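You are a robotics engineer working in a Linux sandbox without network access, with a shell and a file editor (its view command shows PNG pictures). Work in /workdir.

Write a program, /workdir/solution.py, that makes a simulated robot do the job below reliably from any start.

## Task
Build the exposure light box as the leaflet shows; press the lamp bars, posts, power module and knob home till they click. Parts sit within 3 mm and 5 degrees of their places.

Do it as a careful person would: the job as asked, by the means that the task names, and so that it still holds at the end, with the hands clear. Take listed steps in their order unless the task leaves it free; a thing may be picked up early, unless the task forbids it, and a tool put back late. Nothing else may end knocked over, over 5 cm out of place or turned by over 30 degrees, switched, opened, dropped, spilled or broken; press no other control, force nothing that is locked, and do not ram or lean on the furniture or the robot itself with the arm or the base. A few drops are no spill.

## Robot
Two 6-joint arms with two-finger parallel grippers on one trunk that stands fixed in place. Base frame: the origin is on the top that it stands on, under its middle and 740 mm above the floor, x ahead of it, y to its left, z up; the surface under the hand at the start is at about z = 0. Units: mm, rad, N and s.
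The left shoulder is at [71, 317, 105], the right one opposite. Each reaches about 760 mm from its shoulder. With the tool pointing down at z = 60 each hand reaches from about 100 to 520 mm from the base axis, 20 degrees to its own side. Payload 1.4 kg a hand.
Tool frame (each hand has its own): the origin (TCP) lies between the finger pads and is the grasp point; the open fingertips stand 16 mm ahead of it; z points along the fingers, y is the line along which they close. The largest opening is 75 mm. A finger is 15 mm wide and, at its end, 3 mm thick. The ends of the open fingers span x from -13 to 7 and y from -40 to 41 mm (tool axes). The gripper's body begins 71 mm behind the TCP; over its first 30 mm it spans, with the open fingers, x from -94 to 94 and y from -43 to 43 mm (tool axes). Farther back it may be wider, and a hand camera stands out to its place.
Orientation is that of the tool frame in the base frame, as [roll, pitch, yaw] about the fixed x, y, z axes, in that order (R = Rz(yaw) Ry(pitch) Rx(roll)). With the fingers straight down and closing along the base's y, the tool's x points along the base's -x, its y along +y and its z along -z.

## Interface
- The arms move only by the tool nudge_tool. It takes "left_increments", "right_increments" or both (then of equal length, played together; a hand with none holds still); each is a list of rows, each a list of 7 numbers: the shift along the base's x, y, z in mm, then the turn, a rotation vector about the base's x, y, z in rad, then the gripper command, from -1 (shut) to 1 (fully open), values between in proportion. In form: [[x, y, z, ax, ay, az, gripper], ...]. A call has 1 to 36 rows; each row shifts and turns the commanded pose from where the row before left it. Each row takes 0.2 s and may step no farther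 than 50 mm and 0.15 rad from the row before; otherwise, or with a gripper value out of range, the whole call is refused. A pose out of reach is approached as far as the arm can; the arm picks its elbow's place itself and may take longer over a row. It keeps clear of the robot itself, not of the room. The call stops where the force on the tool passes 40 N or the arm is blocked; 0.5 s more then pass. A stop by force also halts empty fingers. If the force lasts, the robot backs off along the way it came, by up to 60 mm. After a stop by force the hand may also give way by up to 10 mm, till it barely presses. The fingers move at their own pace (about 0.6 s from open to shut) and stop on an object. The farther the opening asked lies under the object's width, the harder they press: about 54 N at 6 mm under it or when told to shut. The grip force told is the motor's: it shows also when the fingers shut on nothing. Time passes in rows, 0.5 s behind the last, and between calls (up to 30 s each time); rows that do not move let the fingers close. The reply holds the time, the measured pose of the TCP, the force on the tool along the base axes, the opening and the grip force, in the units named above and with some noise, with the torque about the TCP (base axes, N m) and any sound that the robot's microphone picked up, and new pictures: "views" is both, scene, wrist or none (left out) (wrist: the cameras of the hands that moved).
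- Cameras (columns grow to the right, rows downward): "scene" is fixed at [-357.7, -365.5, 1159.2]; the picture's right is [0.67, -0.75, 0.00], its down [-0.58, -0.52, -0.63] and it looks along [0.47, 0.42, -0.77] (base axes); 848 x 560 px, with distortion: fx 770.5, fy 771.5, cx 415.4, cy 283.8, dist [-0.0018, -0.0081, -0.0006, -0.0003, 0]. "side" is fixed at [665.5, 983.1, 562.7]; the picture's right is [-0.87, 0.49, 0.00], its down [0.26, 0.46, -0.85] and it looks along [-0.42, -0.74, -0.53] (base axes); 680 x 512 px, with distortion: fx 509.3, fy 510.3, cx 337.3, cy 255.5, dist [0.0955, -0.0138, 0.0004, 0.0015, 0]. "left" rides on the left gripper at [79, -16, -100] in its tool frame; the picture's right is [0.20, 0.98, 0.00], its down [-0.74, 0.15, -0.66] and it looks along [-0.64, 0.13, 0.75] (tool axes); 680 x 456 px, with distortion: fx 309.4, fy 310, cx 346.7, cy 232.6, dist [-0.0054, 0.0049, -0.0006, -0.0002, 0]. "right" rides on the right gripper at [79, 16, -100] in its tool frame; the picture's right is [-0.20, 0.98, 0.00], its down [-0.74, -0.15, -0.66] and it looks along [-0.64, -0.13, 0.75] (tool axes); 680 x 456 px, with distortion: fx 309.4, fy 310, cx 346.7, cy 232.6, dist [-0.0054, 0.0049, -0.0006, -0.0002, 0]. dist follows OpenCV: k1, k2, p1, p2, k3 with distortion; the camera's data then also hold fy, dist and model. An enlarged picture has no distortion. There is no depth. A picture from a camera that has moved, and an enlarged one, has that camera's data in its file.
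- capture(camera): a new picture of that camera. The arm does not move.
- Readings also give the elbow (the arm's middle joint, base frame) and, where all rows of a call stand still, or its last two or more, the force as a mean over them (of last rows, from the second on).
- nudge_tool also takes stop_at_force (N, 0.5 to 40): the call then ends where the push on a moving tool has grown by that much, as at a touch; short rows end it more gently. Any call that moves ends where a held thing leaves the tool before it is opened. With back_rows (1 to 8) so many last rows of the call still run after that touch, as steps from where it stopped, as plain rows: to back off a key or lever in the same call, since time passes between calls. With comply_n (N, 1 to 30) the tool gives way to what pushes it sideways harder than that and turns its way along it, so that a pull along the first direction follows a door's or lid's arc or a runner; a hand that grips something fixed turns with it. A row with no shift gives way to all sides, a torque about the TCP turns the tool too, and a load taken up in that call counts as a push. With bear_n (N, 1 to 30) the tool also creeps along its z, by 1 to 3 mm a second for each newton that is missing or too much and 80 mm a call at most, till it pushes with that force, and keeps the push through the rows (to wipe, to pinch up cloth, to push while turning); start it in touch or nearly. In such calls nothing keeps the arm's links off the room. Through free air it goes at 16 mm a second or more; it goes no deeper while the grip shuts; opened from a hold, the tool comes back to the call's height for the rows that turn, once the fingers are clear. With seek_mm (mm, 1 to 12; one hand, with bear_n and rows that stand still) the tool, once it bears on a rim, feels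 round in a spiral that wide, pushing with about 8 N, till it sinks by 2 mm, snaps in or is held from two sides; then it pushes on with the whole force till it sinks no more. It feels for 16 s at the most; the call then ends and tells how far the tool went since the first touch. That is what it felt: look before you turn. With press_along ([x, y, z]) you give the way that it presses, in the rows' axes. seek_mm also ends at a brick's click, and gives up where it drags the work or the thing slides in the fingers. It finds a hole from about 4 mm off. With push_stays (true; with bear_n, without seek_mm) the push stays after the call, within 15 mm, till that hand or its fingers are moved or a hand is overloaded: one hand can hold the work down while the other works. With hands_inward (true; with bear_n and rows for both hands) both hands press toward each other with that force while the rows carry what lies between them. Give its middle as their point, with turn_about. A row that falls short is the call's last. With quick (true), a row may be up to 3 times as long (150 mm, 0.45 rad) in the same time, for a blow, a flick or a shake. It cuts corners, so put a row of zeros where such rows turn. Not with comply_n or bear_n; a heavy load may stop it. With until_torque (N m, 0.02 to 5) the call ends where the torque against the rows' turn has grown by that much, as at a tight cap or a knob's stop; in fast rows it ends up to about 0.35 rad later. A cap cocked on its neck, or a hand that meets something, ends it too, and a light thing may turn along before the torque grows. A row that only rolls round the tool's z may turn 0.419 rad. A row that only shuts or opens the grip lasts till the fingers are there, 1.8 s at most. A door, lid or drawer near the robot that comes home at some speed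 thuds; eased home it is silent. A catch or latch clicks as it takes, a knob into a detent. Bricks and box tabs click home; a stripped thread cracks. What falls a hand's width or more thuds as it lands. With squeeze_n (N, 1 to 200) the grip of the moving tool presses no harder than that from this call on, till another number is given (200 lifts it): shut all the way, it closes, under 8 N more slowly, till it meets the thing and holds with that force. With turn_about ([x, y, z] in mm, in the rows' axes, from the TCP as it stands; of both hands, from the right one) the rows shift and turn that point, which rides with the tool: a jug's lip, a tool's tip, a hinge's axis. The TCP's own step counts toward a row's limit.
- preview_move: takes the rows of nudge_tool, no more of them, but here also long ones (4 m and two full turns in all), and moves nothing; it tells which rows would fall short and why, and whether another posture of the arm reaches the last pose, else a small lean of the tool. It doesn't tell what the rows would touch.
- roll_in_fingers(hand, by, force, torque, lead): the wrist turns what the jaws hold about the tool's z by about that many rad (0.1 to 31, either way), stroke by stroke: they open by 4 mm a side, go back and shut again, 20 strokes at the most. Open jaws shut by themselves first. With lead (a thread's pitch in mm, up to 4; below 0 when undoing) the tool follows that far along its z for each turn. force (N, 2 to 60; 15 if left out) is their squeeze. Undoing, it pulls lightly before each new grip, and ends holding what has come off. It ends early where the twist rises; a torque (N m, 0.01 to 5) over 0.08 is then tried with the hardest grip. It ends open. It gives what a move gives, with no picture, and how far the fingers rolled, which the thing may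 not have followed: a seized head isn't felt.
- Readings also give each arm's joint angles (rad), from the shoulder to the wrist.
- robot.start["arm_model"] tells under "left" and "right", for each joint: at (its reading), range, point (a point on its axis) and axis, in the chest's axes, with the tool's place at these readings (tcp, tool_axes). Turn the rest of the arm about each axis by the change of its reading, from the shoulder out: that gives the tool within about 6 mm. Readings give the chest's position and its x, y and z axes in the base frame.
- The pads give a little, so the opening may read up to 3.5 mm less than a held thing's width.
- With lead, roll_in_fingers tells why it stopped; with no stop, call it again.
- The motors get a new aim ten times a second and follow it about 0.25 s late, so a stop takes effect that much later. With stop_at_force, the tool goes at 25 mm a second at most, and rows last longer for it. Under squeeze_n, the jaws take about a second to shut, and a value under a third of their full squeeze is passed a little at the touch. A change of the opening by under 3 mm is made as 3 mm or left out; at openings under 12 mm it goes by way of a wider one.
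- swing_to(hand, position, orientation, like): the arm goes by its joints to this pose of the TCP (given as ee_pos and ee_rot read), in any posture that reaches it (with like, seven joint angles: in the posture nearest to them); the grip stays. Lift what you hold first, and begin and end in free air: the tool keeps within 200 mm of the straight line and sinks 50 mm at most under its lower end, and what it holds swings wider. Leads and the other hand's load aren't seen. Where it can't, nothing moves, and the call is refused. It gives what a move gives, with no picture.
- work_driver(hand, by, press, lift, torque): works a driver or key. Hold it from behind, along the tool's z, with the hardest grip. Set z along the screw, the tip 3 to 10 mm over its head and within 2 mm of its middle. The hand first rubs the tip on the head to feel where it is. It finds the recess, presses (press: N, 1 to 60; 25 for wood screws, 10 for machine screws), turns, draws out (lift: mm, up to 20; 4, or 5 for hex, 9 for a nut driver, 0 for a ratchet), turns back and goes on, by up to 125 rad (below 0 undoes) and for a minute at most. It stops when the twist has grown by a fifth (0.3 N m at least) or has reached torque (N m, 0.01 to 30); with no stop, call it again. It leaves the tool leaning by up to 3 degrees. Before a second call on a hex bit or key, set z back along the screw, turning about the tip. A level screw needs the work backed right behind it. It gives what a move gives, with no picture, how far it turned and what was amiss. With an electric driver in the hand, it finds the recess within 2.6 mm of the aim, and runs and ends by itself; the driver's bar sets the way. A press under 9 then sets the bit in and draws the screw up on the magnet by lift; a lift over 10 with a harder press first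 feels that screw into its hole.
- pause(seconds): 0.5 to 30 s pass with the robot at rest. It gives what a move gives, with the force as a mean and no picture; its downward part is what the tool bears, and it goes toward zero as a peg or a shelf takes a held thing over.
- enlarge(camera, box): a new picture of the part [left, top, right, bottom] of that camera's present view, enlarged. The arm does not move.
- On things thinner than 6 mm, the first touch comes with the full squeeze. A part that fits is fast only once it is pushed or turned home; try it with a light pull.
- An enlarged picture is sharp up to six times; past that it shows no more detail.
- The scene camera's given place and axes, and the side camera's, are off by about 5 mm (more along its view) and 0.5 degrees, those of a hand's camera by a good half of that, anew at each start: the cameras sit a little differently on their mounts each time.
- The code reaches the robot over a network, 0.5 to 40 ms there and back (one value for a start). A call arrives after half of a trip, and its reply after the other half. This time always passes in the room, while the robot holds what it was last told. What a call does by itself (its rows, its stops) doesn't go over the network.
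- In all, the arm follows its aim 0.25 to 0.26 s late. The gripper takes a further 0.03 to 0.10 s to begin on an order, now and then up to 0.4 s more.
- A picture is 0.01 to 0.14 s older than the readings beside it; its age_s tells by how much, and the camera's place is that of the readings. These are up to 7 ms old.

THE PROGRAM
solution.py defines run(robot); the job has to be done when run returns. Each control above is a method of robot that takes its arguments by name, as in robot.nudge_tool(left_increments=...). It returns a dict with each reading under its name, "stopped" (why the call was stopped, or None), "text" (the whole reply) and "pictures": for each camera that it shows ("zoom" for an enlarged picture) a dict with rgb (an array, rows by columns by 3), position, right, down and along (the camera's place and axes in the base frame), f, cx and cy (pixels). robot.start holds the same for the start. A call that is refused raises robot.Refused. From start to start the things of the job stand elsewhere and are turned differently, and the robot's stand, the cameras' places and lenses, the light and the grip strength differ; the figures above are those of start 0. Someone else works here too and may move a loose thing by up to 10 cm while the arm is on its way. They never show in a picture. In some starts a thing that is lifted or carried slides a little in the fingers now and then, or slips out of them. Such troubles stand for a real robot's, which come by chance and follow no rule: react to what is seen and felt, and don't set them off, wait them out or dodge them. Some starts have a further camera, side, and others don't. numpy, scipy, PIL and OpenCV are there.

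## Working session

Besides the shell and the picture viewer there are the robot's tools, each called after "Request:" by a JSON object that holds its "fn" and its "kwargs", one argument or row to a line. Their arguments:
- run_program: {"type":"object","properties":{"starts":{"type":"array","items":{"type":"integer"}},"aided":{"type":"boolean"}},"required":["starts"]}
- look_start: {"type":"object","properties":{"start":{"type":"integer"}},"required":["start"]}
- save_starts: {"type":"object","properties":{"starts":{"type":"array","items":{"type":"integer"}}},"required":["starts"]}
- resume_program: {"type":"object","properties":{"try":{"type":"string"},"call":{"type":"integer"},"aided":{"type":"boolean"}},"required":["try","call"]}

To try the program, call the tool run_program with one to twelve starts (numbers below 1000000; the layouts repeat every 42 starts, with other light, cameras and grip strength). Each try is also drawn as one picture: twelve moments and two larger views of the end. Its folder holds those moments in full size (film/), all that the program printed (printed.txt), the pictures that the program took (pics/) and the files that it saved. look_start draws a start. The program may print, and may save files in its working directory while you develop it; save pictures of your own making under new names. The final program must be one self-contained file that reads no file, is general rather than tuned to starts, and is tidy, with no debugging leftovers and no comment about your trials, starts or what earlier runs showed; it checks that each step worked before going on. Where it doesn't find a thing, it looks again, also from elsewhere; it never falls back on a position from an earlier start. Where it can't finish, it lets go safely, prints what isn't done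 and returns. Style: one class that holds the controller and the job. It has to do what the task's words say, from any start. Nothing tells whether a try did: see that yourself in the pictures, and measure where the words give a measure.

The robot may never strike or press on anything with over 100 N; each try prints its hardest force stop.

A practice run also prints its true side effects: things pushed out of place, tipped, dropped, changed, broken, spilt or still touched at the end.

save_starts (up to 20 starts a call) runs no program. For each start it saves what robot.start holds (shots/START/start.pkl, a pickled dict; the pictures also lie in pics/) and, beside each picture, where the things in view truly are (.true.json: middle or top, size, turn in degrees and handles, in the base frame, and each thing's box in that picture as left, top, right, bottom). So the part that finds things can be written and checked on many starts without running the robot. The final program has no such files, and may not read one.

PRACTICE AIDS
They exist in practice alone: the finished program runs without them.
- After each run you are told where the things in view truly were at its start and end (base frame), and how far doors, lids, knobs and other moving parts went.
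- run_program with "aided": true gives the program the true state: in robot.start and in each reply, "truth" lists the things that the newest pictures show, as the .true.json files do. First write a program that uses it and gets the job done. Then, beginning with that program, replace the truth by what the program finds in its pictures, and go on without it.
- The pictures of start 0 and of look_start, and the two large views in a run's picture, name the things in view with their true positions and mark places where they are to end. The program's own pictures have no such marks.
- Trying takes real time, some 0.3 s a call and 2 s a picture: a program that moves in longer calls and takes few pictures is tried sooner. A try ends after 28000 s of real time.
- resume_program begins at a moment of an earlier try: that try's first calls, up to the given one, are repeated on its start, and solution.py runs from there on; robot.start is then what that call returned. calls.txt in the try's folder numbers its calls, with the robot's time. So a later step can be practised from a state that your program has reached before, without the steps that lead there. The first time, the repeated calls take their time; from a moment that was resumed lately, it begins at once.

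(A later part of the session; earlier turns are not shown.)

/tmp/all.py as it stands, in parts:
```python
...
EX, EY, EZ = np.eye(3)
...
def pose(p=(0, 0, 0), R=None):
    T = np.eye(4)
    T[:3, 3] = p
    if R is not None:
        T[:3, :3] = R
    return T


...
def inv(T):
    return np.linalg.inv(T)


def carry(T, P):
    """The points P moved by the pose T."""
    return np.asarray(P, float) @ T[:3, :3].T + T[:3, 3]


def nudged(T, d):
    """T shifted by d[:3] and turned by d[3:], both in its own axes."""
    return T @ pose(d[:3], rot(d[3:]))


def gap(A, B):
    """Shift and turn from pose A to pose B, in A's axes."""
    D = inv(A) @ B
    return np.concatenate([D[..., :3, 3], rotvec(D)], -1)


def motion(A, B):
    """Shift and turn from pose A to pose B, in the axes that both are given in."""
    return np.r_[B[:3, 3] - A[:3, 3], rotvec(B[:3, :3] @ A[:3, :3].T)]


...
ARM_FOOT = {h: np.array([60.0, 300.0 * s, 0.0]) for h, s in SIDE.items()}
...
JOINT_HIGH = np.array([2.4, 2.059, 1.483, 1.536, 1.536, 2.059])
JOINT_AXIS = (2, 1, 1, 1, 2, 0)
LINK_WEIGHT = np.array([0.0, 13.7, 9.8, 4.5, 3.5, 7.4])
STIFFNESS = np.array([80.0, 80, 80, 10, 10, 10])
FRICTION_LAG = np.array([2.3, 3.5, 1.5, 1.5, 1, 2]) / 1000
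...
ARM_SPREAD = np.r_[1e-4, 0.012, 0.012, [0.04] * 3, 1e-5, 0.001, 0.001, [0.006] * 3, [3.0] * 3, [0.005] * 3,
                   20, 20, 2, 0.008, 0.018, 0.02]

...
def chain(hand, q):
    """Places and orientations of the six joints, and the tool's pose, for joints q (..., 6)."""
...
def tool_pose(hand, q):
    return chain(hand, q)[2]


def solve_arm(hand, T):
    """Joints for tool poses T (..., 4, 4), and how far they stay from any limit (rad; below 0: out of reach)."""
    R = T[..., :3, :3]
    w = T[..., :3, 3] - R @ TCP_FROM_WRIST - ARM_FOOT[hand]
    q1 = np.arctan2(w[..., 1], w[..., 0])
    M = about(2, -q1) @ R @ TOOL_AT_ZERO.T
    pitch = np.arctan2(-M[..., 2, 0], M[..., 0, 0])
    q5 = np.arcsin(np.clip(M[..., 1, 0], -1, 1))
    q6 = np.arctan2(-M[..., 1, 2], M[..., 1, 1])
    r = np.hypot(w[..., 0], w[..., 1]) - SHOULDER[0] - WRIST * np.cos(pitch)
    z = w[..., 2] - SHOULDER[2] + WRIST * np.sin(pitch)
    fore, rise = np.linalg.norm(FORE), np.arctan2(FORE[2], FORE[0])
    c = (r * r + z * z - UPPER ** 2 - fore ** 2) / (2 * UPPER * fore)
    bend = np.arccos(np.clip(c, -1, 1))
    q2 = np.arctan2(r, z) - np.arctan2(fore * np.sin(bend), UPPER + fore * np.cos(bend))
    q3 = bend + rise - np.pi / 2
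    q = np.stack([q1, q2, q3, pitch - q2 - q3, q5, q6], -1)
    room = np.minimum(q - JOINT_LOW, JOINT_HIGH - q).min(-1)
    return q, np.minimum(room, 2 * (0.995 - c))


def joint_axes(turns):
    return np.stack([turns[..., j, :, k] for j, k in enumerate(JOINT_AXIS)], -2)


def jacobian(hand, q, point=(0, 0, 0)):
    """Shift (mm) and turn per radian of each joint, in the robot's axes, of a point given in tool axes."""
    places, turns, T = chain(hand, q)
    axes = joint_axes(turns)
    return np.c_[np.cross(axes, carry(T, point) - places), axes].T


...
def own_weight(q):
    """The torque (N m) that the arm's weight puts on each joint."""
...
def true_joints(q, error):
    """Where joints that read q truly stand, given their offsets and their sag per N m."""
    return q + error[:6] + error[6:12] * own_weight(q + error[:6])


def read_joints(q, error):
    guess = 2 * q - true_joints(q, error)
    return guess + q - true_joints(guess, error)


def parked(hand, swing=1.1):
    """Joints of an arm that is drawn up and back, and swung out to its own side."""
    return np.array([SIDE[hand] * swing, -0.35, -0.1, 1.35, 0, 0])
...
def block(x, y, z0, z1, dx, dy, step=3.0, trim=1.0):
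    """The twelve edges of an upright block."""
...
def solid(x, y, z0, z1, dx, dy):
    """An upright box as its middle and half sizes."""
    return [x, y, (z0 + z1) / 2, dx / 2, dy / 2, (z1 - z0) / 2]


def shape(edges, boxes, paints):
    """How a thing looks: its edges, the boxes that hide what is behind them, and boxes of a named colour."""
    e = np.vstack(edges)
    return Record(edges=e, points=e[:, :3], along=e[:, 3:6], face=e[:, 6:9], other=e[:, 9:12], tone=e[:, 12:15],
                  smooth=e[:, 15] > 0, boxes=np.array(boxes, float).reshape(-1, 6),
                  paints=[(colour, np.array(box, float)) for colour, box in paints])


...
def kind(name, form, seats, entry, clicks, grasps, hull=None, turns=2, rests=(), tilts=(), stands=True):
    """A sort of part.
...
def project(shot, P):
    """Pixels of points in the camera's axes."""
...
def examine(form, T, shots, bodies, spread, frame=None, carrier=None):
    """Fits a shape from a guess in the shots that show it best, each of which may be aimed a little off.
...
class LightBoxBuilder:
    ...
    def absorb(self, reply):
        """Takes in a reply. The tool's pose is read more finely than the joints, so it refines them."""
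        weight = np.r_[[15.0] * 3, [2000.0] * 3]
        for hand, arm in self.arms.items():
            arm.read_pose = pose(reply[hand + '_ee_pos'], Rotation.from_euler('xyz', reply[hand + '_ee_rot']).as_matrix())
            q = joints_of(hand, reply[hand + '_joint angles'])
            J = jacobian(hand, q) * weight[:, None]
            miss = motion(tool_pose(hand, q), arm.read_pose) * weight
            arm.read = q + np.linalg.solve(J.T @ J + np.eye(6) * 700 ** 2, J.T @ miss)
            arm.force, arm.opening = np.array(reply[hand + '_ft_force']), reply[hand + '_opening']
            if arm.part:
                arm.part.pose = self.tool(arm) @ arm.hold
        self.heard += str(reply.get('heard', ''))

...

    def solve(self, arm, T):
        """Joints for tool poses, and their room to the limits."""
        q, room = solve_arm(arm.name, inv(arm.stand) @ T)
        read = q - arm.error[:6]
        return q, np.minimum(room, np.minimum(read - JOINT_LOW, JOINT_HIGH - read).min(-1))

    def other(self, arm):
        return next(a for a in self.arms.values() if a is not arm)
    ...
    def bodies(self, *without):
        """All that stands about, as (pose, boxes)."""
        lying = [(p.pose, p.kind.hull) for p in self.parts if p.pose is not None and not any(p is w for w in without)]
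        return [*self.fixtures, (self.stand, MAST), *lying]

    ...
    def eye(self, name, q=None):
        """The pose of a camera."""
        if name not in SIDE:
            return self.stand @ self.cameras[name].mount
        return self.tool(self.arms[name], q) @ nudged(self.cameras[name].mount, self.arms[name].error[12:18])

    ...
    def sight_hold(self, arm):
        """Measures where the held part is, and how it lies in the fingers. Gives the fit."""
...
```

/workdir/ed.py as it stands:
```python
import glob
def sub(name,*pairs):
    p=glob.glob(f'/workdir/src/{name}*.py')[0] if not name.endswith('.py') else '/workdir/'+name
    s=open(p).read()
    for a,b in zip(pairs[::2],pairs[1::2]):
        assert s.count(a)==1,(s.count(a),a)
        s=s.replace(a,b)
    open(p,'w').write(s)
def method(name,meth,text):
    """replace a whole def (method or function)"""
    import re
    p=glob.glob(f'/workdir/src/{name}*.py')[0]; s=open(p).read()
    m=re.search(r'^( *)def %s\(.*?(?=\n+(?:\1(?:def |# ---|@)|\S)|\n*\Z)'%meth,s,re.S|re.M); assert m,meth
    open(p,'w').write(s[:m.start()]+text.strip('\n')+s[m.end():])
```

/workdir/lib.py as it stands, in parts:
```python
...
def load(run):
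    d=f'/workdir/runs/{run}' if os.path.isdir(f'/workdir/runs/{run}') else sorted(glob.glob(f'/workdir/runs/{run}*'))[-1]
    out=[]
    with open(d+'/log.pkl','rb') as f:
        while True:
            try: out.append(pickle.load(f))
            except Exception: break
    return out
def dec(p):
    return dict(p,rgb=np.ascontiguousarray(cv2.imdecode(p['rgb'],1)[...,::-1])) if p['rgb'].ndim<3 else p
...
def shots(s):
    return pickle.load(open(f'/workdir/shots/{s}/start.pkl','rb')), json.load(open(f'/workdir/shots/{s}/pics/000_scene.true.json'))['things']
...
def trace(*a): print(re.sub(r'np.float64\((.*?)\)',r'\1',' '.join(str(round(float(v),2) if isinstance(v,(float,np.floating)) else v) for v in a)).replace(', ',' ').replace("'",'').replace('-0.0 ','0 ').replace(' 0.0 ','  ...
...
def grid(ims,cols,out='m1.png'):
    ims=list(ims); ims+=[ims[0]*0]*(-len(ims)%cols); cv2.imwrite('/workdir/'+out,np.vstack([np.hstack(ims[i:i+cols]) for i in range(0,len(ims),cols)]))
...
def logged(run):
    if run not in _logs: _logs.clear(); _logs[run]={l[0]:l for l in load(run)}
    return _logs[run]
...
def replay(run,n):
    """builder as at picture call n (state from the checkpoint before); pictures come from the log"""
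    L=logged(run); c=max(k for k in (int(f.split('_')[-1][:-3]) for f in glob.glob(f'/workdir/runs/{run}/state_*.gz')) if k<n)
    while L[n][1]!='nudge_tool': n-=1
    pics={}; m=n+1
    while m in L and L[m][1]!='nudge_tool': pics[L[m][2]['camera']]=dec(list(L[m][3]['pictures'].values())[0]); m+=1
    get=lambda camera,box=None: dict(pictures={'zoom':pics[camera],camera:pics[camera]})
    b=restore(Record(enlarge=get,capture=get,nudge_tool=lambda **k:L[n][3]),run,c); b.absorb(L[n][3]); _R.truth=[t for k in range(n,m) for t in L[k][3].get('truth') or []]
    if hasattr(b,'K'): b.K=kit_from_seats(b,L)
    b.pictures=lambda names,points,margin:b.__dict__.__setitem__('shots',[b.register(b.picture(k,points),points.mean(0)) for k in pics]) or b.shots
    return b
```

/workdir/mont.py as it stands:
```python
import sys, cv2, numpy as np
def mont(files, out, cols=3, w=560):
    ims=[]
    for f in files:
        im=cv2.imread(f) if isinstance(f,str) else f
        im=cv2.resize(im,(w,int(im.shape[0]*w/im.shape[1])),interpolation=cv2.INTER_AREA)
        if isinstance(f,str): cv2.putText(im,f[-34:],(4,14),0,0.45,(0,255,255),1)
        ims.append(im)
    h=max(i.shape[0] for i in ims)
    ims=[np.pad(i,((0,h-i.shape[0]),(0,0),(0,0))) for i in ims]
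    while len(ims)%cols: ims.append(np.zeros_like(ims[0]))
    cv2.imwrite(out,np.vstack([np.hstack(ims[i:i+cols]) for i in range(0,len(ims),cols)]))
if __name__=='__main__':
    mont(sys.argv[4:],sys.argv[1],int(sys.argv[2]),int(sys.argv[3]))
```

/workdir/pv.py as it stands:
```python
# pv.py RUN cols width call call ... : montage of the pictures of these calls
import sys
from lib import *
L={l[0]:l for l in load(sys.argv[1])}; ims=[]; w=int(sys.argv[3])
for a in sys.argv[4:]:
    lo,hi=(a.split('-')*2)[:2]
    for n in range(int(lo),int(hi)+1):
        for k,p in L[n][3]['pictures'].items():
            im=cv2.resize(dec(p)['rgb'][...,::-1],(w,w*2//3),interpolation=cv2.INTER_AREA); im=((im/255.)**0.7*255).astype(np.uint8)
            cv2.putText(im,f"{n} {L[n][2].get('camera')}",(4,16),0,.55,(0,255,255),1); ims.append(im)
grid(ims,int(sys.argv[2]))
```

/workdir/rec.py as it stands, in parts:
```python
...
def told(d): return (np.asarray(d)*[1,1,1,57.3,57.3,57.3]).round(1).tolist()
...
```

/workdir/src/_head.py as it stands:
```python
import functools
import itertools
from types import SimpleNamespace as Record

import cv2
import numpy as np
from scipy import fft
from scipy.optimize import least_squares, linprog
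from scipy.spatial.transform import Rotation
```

```bash
cd /workdir && cat > t41.py <<'E'
from lib import *
HOME=np.array([0,.46,-.29,1.4,0,0])
def jac(h,q):
    places, turns, T = chain(h, q); axes = joint_axes(turns)
    return np.concatenate([np.cross(axes, T[:,None,:3,3] - places)/1000, axes],-1).swapaxes(1,2)
def models(name,lam,h,q,e,stand):
    foot=pose(ARM_FOOT[h]); S=nudged(stand@foot,e[18:24])@inv(foot)
    s=(tool_pose(h,HOME)-tool_pose(h,true_joints(HOME,e) if 'g' in name else HOME+e[:6]))[:3,3]*('0' not in name)*([1,0,0] if 'x' in name else 1)
    J=jac(h,q if 'r' in name else q+e[:6])
    step=(J.swapaxes(1,2)@(np.linalg.inv(J@J.swapaxes(1,2)+lam**2*np.eye(6))@np.r_[s/1000,0,0,0])[...,None])[...,0]
    return S@tool_pose(h,true_joints(q+step,e))
data=pickle.load(open('cal.pkl','rb'))
for name,lam in [('0',.02),('r',.02),('f',.02),('rg',.02),('rx',.02),('r',.012)]:
  for n in (8,99):
    out=[]
    for H,q,c,K,mount in data:
        sp=ARM_SPREAD
        def res(u,raw=False):
            e=u*sp; r=gap(models(name,lam,H,q,e,K),c@inv(nudged(mount,e[12:18])))
            return r if raw else np.r_[u,(r[:n]/[.5,.5,.5,.002,.002,.002]).ravel()]
        f=least_squares(res,np.zeros(len(sp)),max_nfev=25); x=f.x*sp; r=res(f.x,True); out.append((round(f.cost),np.abs(r[:,:3]).max().round(1),told(x[18:24])))
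    trace(name,n,sum(o[0] for o in out),[o[:2] for o in out],*[o[2] for o in out if n>8])
E
time python3 t41.py
```

```text
0 8 130 [(28 8.4) (22 1.8) (47 2.8) (33 1.5)]
0 99 542 [(391 5.1) (43 1.5) (75 3.1) (33 1.5)] [22.2 3.4 -6.9 0.4 -0.7 -0.4] [-10.3 -0.3 1.5 -0.3 -0.9 -0.0] [-12.6 1.0 1.6 0 0.3 -0.4] [-0.5 0.3 0.4 -0.1 -0.5 -0.4]
r 8 124 [(22 4.6) (24 2.1) (46 2.8) (32 1.5)]
r 99 311 [(156 1.6) (47 1.8) (76 3.1) (32 1.5)] [0.0 0.6 -6.2 0.2 -1.5 -0.3] [1.7 -2.6 -2.2 -0.4 -0.8 -0.1] [-0.1 2.9 3.8 0 0.2 -0.4] [1.0 3.2 -1.1 -0.1 -0.5 -0.4]
f 8 131 [(29 4.7) (23 2.1) (46 2.8) (33 1.5)]
f 99 327 [(172 1.9) (47 1.8) (75 3.1) (33 1.5)] [0.2 0.5 -4.8 0.3 -1.1 -0.3] [1.6 -2.2 -2.5 -0.4 -0.8 -0.1] [-0.2 2.8 4.0 0 0.3 -0.4] [1.1 3.2 -1.2 -0.1 -0.5 -0.4]
rg 8 129 [(24 4.0) (25 1.9) (46 2.8) (34 1.5)]
rg 99 336 [(177 2.7) (50 1.8) (75 3.1) (34 1.5)] [3.2 0.9 -5.3 0.1 -1.4 -0.3] [0.8 -2.7 -4.2 -0.4 -0.8 -0.1] [-0.2 2.9 1.4 0 0.2 -0.4] [0.3 2.9 -3.4 -0.2 -0.5 -0.4]
rx 8 124 [(23 4.2) (22 2.2) (46 2.8) (33 1.5)]
rx 99 315 [(162 1.9) (45 1.8) (75 3.2) (33 1.5)] [0.1 0.8 -4.4 0.2 -1.4 -0.3] [1.3 -0.3 1.6 -0.3 -0.8 -0.1] [0.2 0.9 1.8 0 0.2 -0.4] [1.1 0.3 0.3 -0.1 -0.5 -0.4]
r 8 124 [(23 5.0) (23 1.8) (46 2.7) (32 1.5)]
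r 99 309 [(157 1.6) (44 1.5) (76 3.0) (32 1.5)] [-0.9 0.6 -6.6 0.2 -1.5 -0.3] [1.8 -2.4 -2.1 -0.3 -0.8 -0.1] [0.1 2.9 3.8 0 0.2 -0.4] [1.0 3.3 -1.1 -0.1 -0.5 -0.4]
real	0m5.630s
user	0m5.777s
sys	0m0.040s
```

```bash
cd /workdir
python3 - <<'E'
from ed import *
method('a_geom','jacobian','''
def jacobian(q):
    """The tool's shift (m) and turn per radian of each joint, in the robot's axes."""
    places, turns, T = chain('left', q)
    axes = joint_axes(turns)
    return np.concatenate([np.cross(axes, T[..., None, :3, 3] - places) / 1000, axes], -1).swapaxes(-1, -2)
''')
method('a_geom','true_joints','''
def made_up(error):
    """How far the joints' offsets draw the tool back at home. The robot's readings make up for that."""
    return (tool_pose('left', HOME) - tool_pose('left', HOME + error[:6]))[0, 3]


def true_joints(q, error):
    """Where joints that read q truly stand, given their offsets and their sag per N m."""
    J = jacobian(q)
    ahead = np.linalg.solve(J @ J.swapaxes(-1, -2) + np.eye(6) * 0.02 ** 2, J)[..., 0, :] / 1000
    q = q + error[:6] + made_up(error) * ahead
    return q + error[6:12] * own_weight(q)
''')
method('a_geom','read_joints','''
def read_joints(q, error):
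    read = q - error[:6]
    for _ in range(10):
        read = read + 0.9 * (q - true_joints(read, error))
    return read
''')
sub('a_geom',"JOINT_AXIS = (2, 1, 1, 1, 2, 0)\n","JOINT_AXIS = (2, 1, 1, 1, 2, 0)\nHOME = np.array([0, 0.46, -0.29, 1.4, 0, 0])\n",
 "20, 20, 2, 0.008, 0.018, 0.02]","12, 12, 3, 0.008, 0.018, 0.02]")
sub('m_class',"""        weight = np.r_[[15.0] * 3, [2000.0] * 3]
""","",
"""            J = jacobian(hand, q) * weight[:, None]
            miss = motion(tool_pose(hand, q), arm.read_pose) * weight
""","""            J = jacobian(q) * np.repeat((15000, 2000), 3)[:, None]
            miss = motion(tool_pose(hand, q), arm.read_pose) * np.repeat((15, 2000), 3)
""")
method('m_class','solve','''
    def solve(self, arm, T):
        """Joints for tool poses, and their room to the limits, both as they truly stand and as they are read."""
        q, room = solve_arm(arm.name, inv(arm.stand) @ T)
        read_room = solve_arm(arm.name, inv(arm.stand @ pose(EX * made_up(arm.error))) @ T, arm.error[:6])[1]
        return q, np.minimum(room, read_room)
''')
sub('a_geom','def solve_arm(hand, T):','def solve_arm(hand, T, offsets=0):',"q = np.stack([q1, q2, q3, pitch - q2 - q3, q5, q6], -1)","q = np.stack([q1, q2, q3, pitch - q2 - q3, q5, q6], -1) - offsets")
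E
grep -n "jacobian(" src/*.py; grep "hold\|plan" runs/019_start5/trace.txt | cut -c1-130 | tail -32; cat t33.py; python3 - <<'E'
from lib import *
L=load('019_start5'); import collections
T=collections.Counter(); N=collections.Counter(); sim=collections.Counter(); t=0
for n,name,kw,r,dt in L:
    T[name]+=dt; N[name]+=1
    if 't' in r:
        rows=len(kw.get('left_increments',kw.get('right_increments',[]))); sim['rows']+=rows*.2; sim['tail']+=.5*(rows>0); sim['all']=r['t']
print(T,N,sim)
print(L[0][3]['arm_model']['left'])
E
```

```text
src/a_geom.py:155:def jacobian(q):
src/a_geom.py:185:    J = jacobian(q)
src/m_class.py:33:            J = jacobian(q) * np.repeat((15000, 2000), 3)[:, None]
[154 t260] plan lamp bar 2.48 [(right [515.0 -163.0 1.0] 20 8.5 [0 0 0]) (right [0.0 -18.0 33.0] 20 2.9 0.0)]
[170 t275] plan lamp bar 0.81 [(right [0.0 -18.0 33.0] 20 3.6 0.0)]
[193 t308] plan lamp bar 2.44 [(right [228.0 -42.0 9.0] 20 7.8 [0 0 0]) (right [0.0 -54.0 33.0] 20 2.9 0.0)]
[196 t311] plan lamp bar 2.44 [(right [229.0 -42.0 10.0] 20 8.6 [0 0 0]) (right [0.0 -54.0 33.0] 20 2.9 0.0)]
[212 t326] plan lamp bar 0.78 [(right [0.0 -54.0 33.0] 20 2.9 0.0)]
[234 t350] plan power module 1.4 [(left [-55.0 -195.0 10.0] 10 11.4 [0 0 0]) (left [-55.0 -120.0 33.0] 10 6.0 0.0)]
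[237 t357] plan power module 1.4 [(left [-55.0 -195.0 10.0] 10 11.7 [0 0 0]) (left [-55.0 -120.0 33.0] 10 6.0 0.0)]
[251 t371] plan power module 0.48 [(left [-55.0 -120.0 33.0] 10 6.2 0.0)]
[273 t402] plan timer knob 1.43 [(right [246.0 -164.0 9.0] 11 5.8 [0 0 0]) (right [70.0 -120.0 47.0] 10 5.5 0.0)]
[277 t406] plan timer knob 1.45 [(right [245.0 -163.0 9.0] 11 5.4 [0 0 0]) (right [70.0 -120.0 47.0] 10 5.5 0.0)]
[293 t421] plan timer knob 0.54 [(right [70.0 -120.0 47.0] 12 5.3 0.0)]
[316 t452] plan corner post 1.72 [(left [396.0 -178.0 11.0] 50 20.4 [0 0 0]) (left [-105.0 80.0 33.0] 50 14.2 0.0)]
[321 t463] plan corner post 1.73 [(left [397.0 -178.0 11.0] 50 19.4 [0 0 0]) (left [-105.0 80.0 33.0] 50 14.2 0.0)]
[337 t478] plan corner post 0.45 [(left [-105.0 80.0 33.0] 50 14.3 0.0)]
[366 t513] plan corner post 1.08 [(right [396.0 -13.0 11.0] 30 23.5 [0 0 0]) (right [105.0 80.0 33.0] 30 28.8 0.0)]
[370 t516] plan corner post 1.08 [(right [395.0 -11.0 11.0] 30 22.6 [0 0 0]) (right [105.0 80.0 33.0] 30 28.8 0.0)]
[386 t531] plan corner post 0.39 [(right [105.0 80.0 33.0] 30 28.3 0.0)]
[407 t557] plan corner post 1.45 [(right [396.0 -68.0 11.0] 40 17.6 [0 0 0]) (right [-105.0 -80.0 33.0] 40 20.1 0.0)]
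[411 t560] plan corner post 1.45 [(right [396.0 -66.0 11.0] 40 18.7 [0 0 0]) (right [-105.0 -80.0 33.0] 40 20.1 0.0)]
[427 t575] plan corner post 0.44 [(right [-105.0 -80.0 33.0] 40 20.8 0.0)]
[452 t613] plan corner post 1.0 [(right [396.0 -123.0 11.0] 10 22.1 [0 0 0]) (right [105.0 -80.0 33.0] 10 19.8 0.0)]
[456 t618] plan corner post 1.0 [(right [396.0 -121.0 11.0] 10 21.8 [0 0 0]) (right [105.0 -80.0 33.0] 10 19.8 0.0)]
[472 t632] plan corner post 0.42 [(right [105.0 -80.0 33.0] 11 20.7 0.0)]
[493 t658] plan long wall 2.21 [(left [-290.0 -144.0 10.0] 50 14.4 [0 0 0]) (left [0.0 80.0 93.0] 50 12.7 0.0)]
[497 t662] plan long wall 2.21 [(left [-292.0 -145.0 12.0] 50 13.5 [0 0 0]) (left [0.0 80.0 93.0] 50 12.7 0.0)]
[513 t677] plan long wall 0.74 [(left [0.0 80.0 93.0] 50 11.5 0.0)]
[541 t714] plan long wall 1.17 [(left [-290.0 -110.0 10.0] 20 23.6 [0 0 0]) (left [0.0 -80.0 93.0] 20 25.6 0.0)]
[545 t720] plan long wall 1.17 [(left [-291.0 -111.0 11.0] 20 24.7 [0 0 0]) (left [0.0 -80.0 93.0] 20 25.6 0.0)]
[561 t736] plan long wall 0.47 [(left [0.0 -80.0 93.0] 20 24.3 0.0)]
[586 t769] plan short wall 1.08 [(left [-290.0 -178.0 10.0] 20 17.2 [0 0 0]) (left [-105.0 0 93.0] 20 32.9 0.0)]
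[589 t776] plan short wall 1.09 [(left [-291.0 -180.0 12.0] 20 15.3 [0 0 0]) (left [-105.0 0 93.0] 20 32.9 0.0)]
[603 t792] plan short wall 0.38 [(left [-105.0 0 93.0] 20 35.8 0.0)]
import sys,lib
from lib import *
lib.trace=lambda *a:0
for n in (520,569,575,610,616,636,654):
    b=replay('019_start5',n); arm=next(a for a in b.arms.values() if a.part); f=b.sight_hold(arm); L0=2*arm.part.kind.hull[0,3]; out=[]
    for dl,h,t in ((0,59,4),(0,58.5,4),(0,58,4),(0,57.5,4),(0,59.5,4),(-1,58.5,4),(1,58.5,4),(0,58.5,3.5),(0,58.5,4.5)):
        body=solid(0,0,0,h,L0+dl,t); form=shape(block(0,0,0,h,L0+dl,t,step=2.5,trim=.6),[body],[])
        g=examine(form,f.pose,b.shots,b.bodies(arm.part),(.5,.5,.5,.01,.01,.01)); out.append(g.share)
    print(n,np.array(out))
Counter({'nudge_tool': 1302.4343831539154, 'enlarge': 157.7647397518158, 'capture': 13.945630550384521, 'start': 0}) Counter({'nudge_tool': 486, 'enlarge': 227, 'capture': 17, 'start': 1}) Counter({'all': 946.6, 'rows': 631.7999999999979, 'tail': 243.0})
{'at': [0.00733, 0.44646, 0.0, 1.3734, 1.34373, 1.56888, 0.00663], 'range': [[-2.58309, 3.01942], [-1.53589, 2.05949], [0.0, 0.0], [0.03491, 3.05433], [-1.53589, 1.53589], [0.03491, 3.10669], [-2.05949, 2.05949]], 'point': [[60.0, 300.0, -40.9], [80.0, 299.8, 0.0], [80.0, 299.8, 0.0], [194.0, 299.0, 238.2], [446.2, 297.1, 236.0], [484.1, 296.9, 161.1], [443.8, 297.1, 126.7]], 'axis': [[0.0, 0.0, -1.0], [0.0074, 1.0, 0.0], [0.0, 0.0, 0.0], [0.0074, 1.0, 0.0], [0.0074, 1.0, 0.0], [0.9997, -0.0074, -0.0219], [0.0219, 0.0017, 0.9998]], 'slides': [False, False, False, False, False, False, False], 'tcp': [396.9, 296.9, -3.3], 'tool_axes': [[-0.9998, 0.0007, 0.0219], [0.0007, 1.0, -0.0017], [-0.0219, -0.0017, -0.9998]]}
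```

```bash
cd /workdir && python3 pv.py 019_start5 3 660 569-571 610-612 && python3 - <<'E'
from lib import *
L=logged('019_start5')
print([ (n,L[n][3]['left_opening'],L[n][3]['left_finger_force']) for n in (513,519,535,561,568,603,609)])
print([t for t in L[569][3]['truth'] if 'wall' in t['name']][:2])
E
```

```text
Traceback (most recent call last):
  File "<stdin>", line 3, in <module>
KeyError: 'left_opening'
```

View /workdir/m1.png

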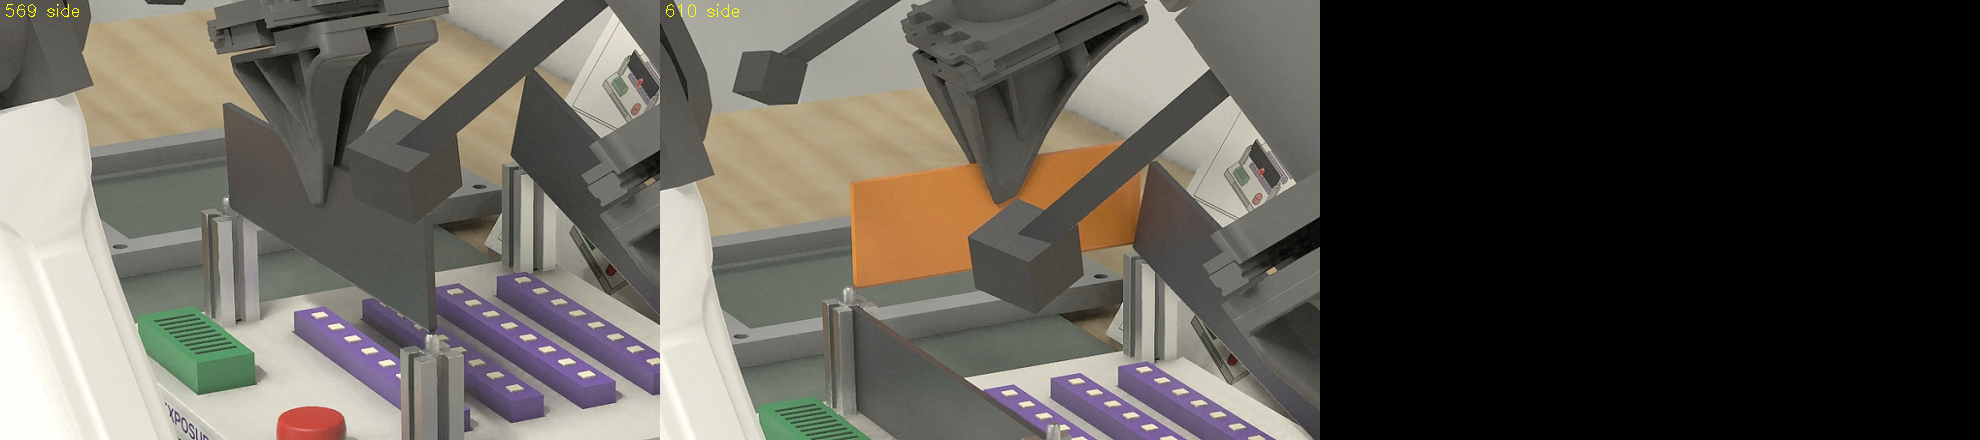

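```bash
cd /workdir && cat > t33.py <<'E'
import sys,lib
from lib import *
lib.trace=lambda *a:0; lib.made_up=lambda e:0
ims=[]
for n in (569,610,616):
    b=replay('019_start5',n); arm=next(a for a in b.arms.values() if a.part); f=b.sight_hold(arm); L0=2*arm.part.kind.hull[0,3]; out=[]
    for z0,h in ((0,59),(1,59),(1.5,59),(2,59),(2.5,59),(3,59)):
        body=solid(0,0,z0,h,L0,4); form=shape(block(0,0,z0,h,L0,4,step=2.5,trim=.6),[body],[])
        g=examine(form,f.pose,b.shots,b.bodies(arm.part),(.5,.5,1,.01,.01,.01)); out.append(g.share)
    print(n,np.array(out),arm.opening)
    for s in b.shots[:2]:
      for e in (-1,1):
        if n<616:
            c=project(s,carry(inv(s.pose)@f.pose,(e*L0/2,0,0))); k=6; M=np.array([[k,0,200-c[0]*k],[0,k,200-c[1]*k]])
            L=logged('019_start5'); raw=next(dec(list(L[m][3]['pictures'].values())[0])['rgb'] for m in range(n,n+4) if L[m][2].get('camera')==s.name)
            ims.append(cv2.warpAffine(raw[...,::-1],M,(400,400),flags=cv2.INTER_CUBIC))
grid(ims,4)
E
python3 t33.py
```

```text
569 [0.88 0.93 0.93 0.91 0.86 0.84] 3.3Traceback (most recent call last):
  File "/workdir/t33.py", line 15, in <module>
    L=logged('019_start5'); raw=next(dec(list(L[m][3]['pictures'].values())[0])['rgb'] for m in range(n,n+4) if L[m][2].get('camera')==s.name)
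                                ~~~~^^^^^^^^^^^^^^^^^^^^^^^^^^^^^^^^^^^^^^^^^^^^^^^^^^^^^^^^^^^^^^^^^^^^^^^^^^^^^^^^^^^^^^^^^^^^^^^^^^^^^^^^^^
StopIteration
```

View /workdir/m1.png

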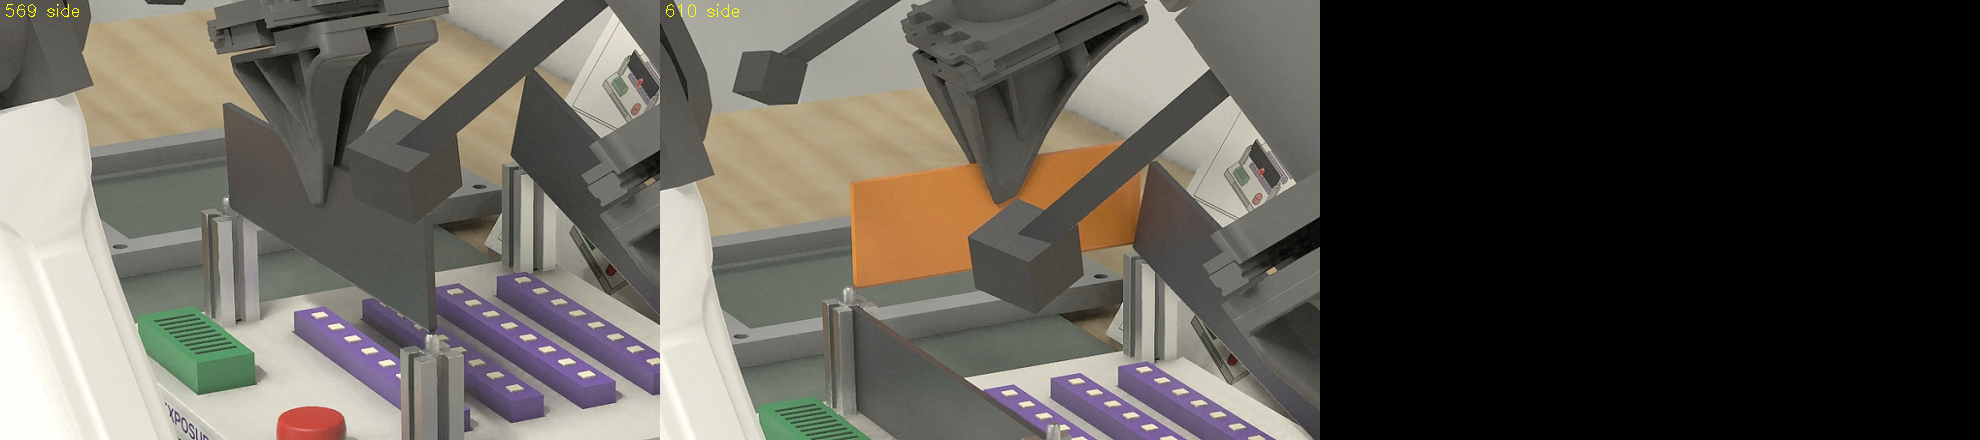

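```bash
cd /workdir && sed -i 's/range(n,n+4)/range(n-2,n+3)/; s/b.shots\[:2\]/b.shots[-2:]/; s/(400,400)/(300,300)/; s/200-c/150-c/g; s/k=6/k=5/' t33.py && python3 t33.py
```

```text
569 [0.88 0.93 0.93 0.91 0.86 0.84] 3.3
610 [0.78 0.9  0.92 0.93 0.87 0.82] 3.0
616 [0.74 0.89 0.92 0.92 0.87 0.8 ] 3.0
```

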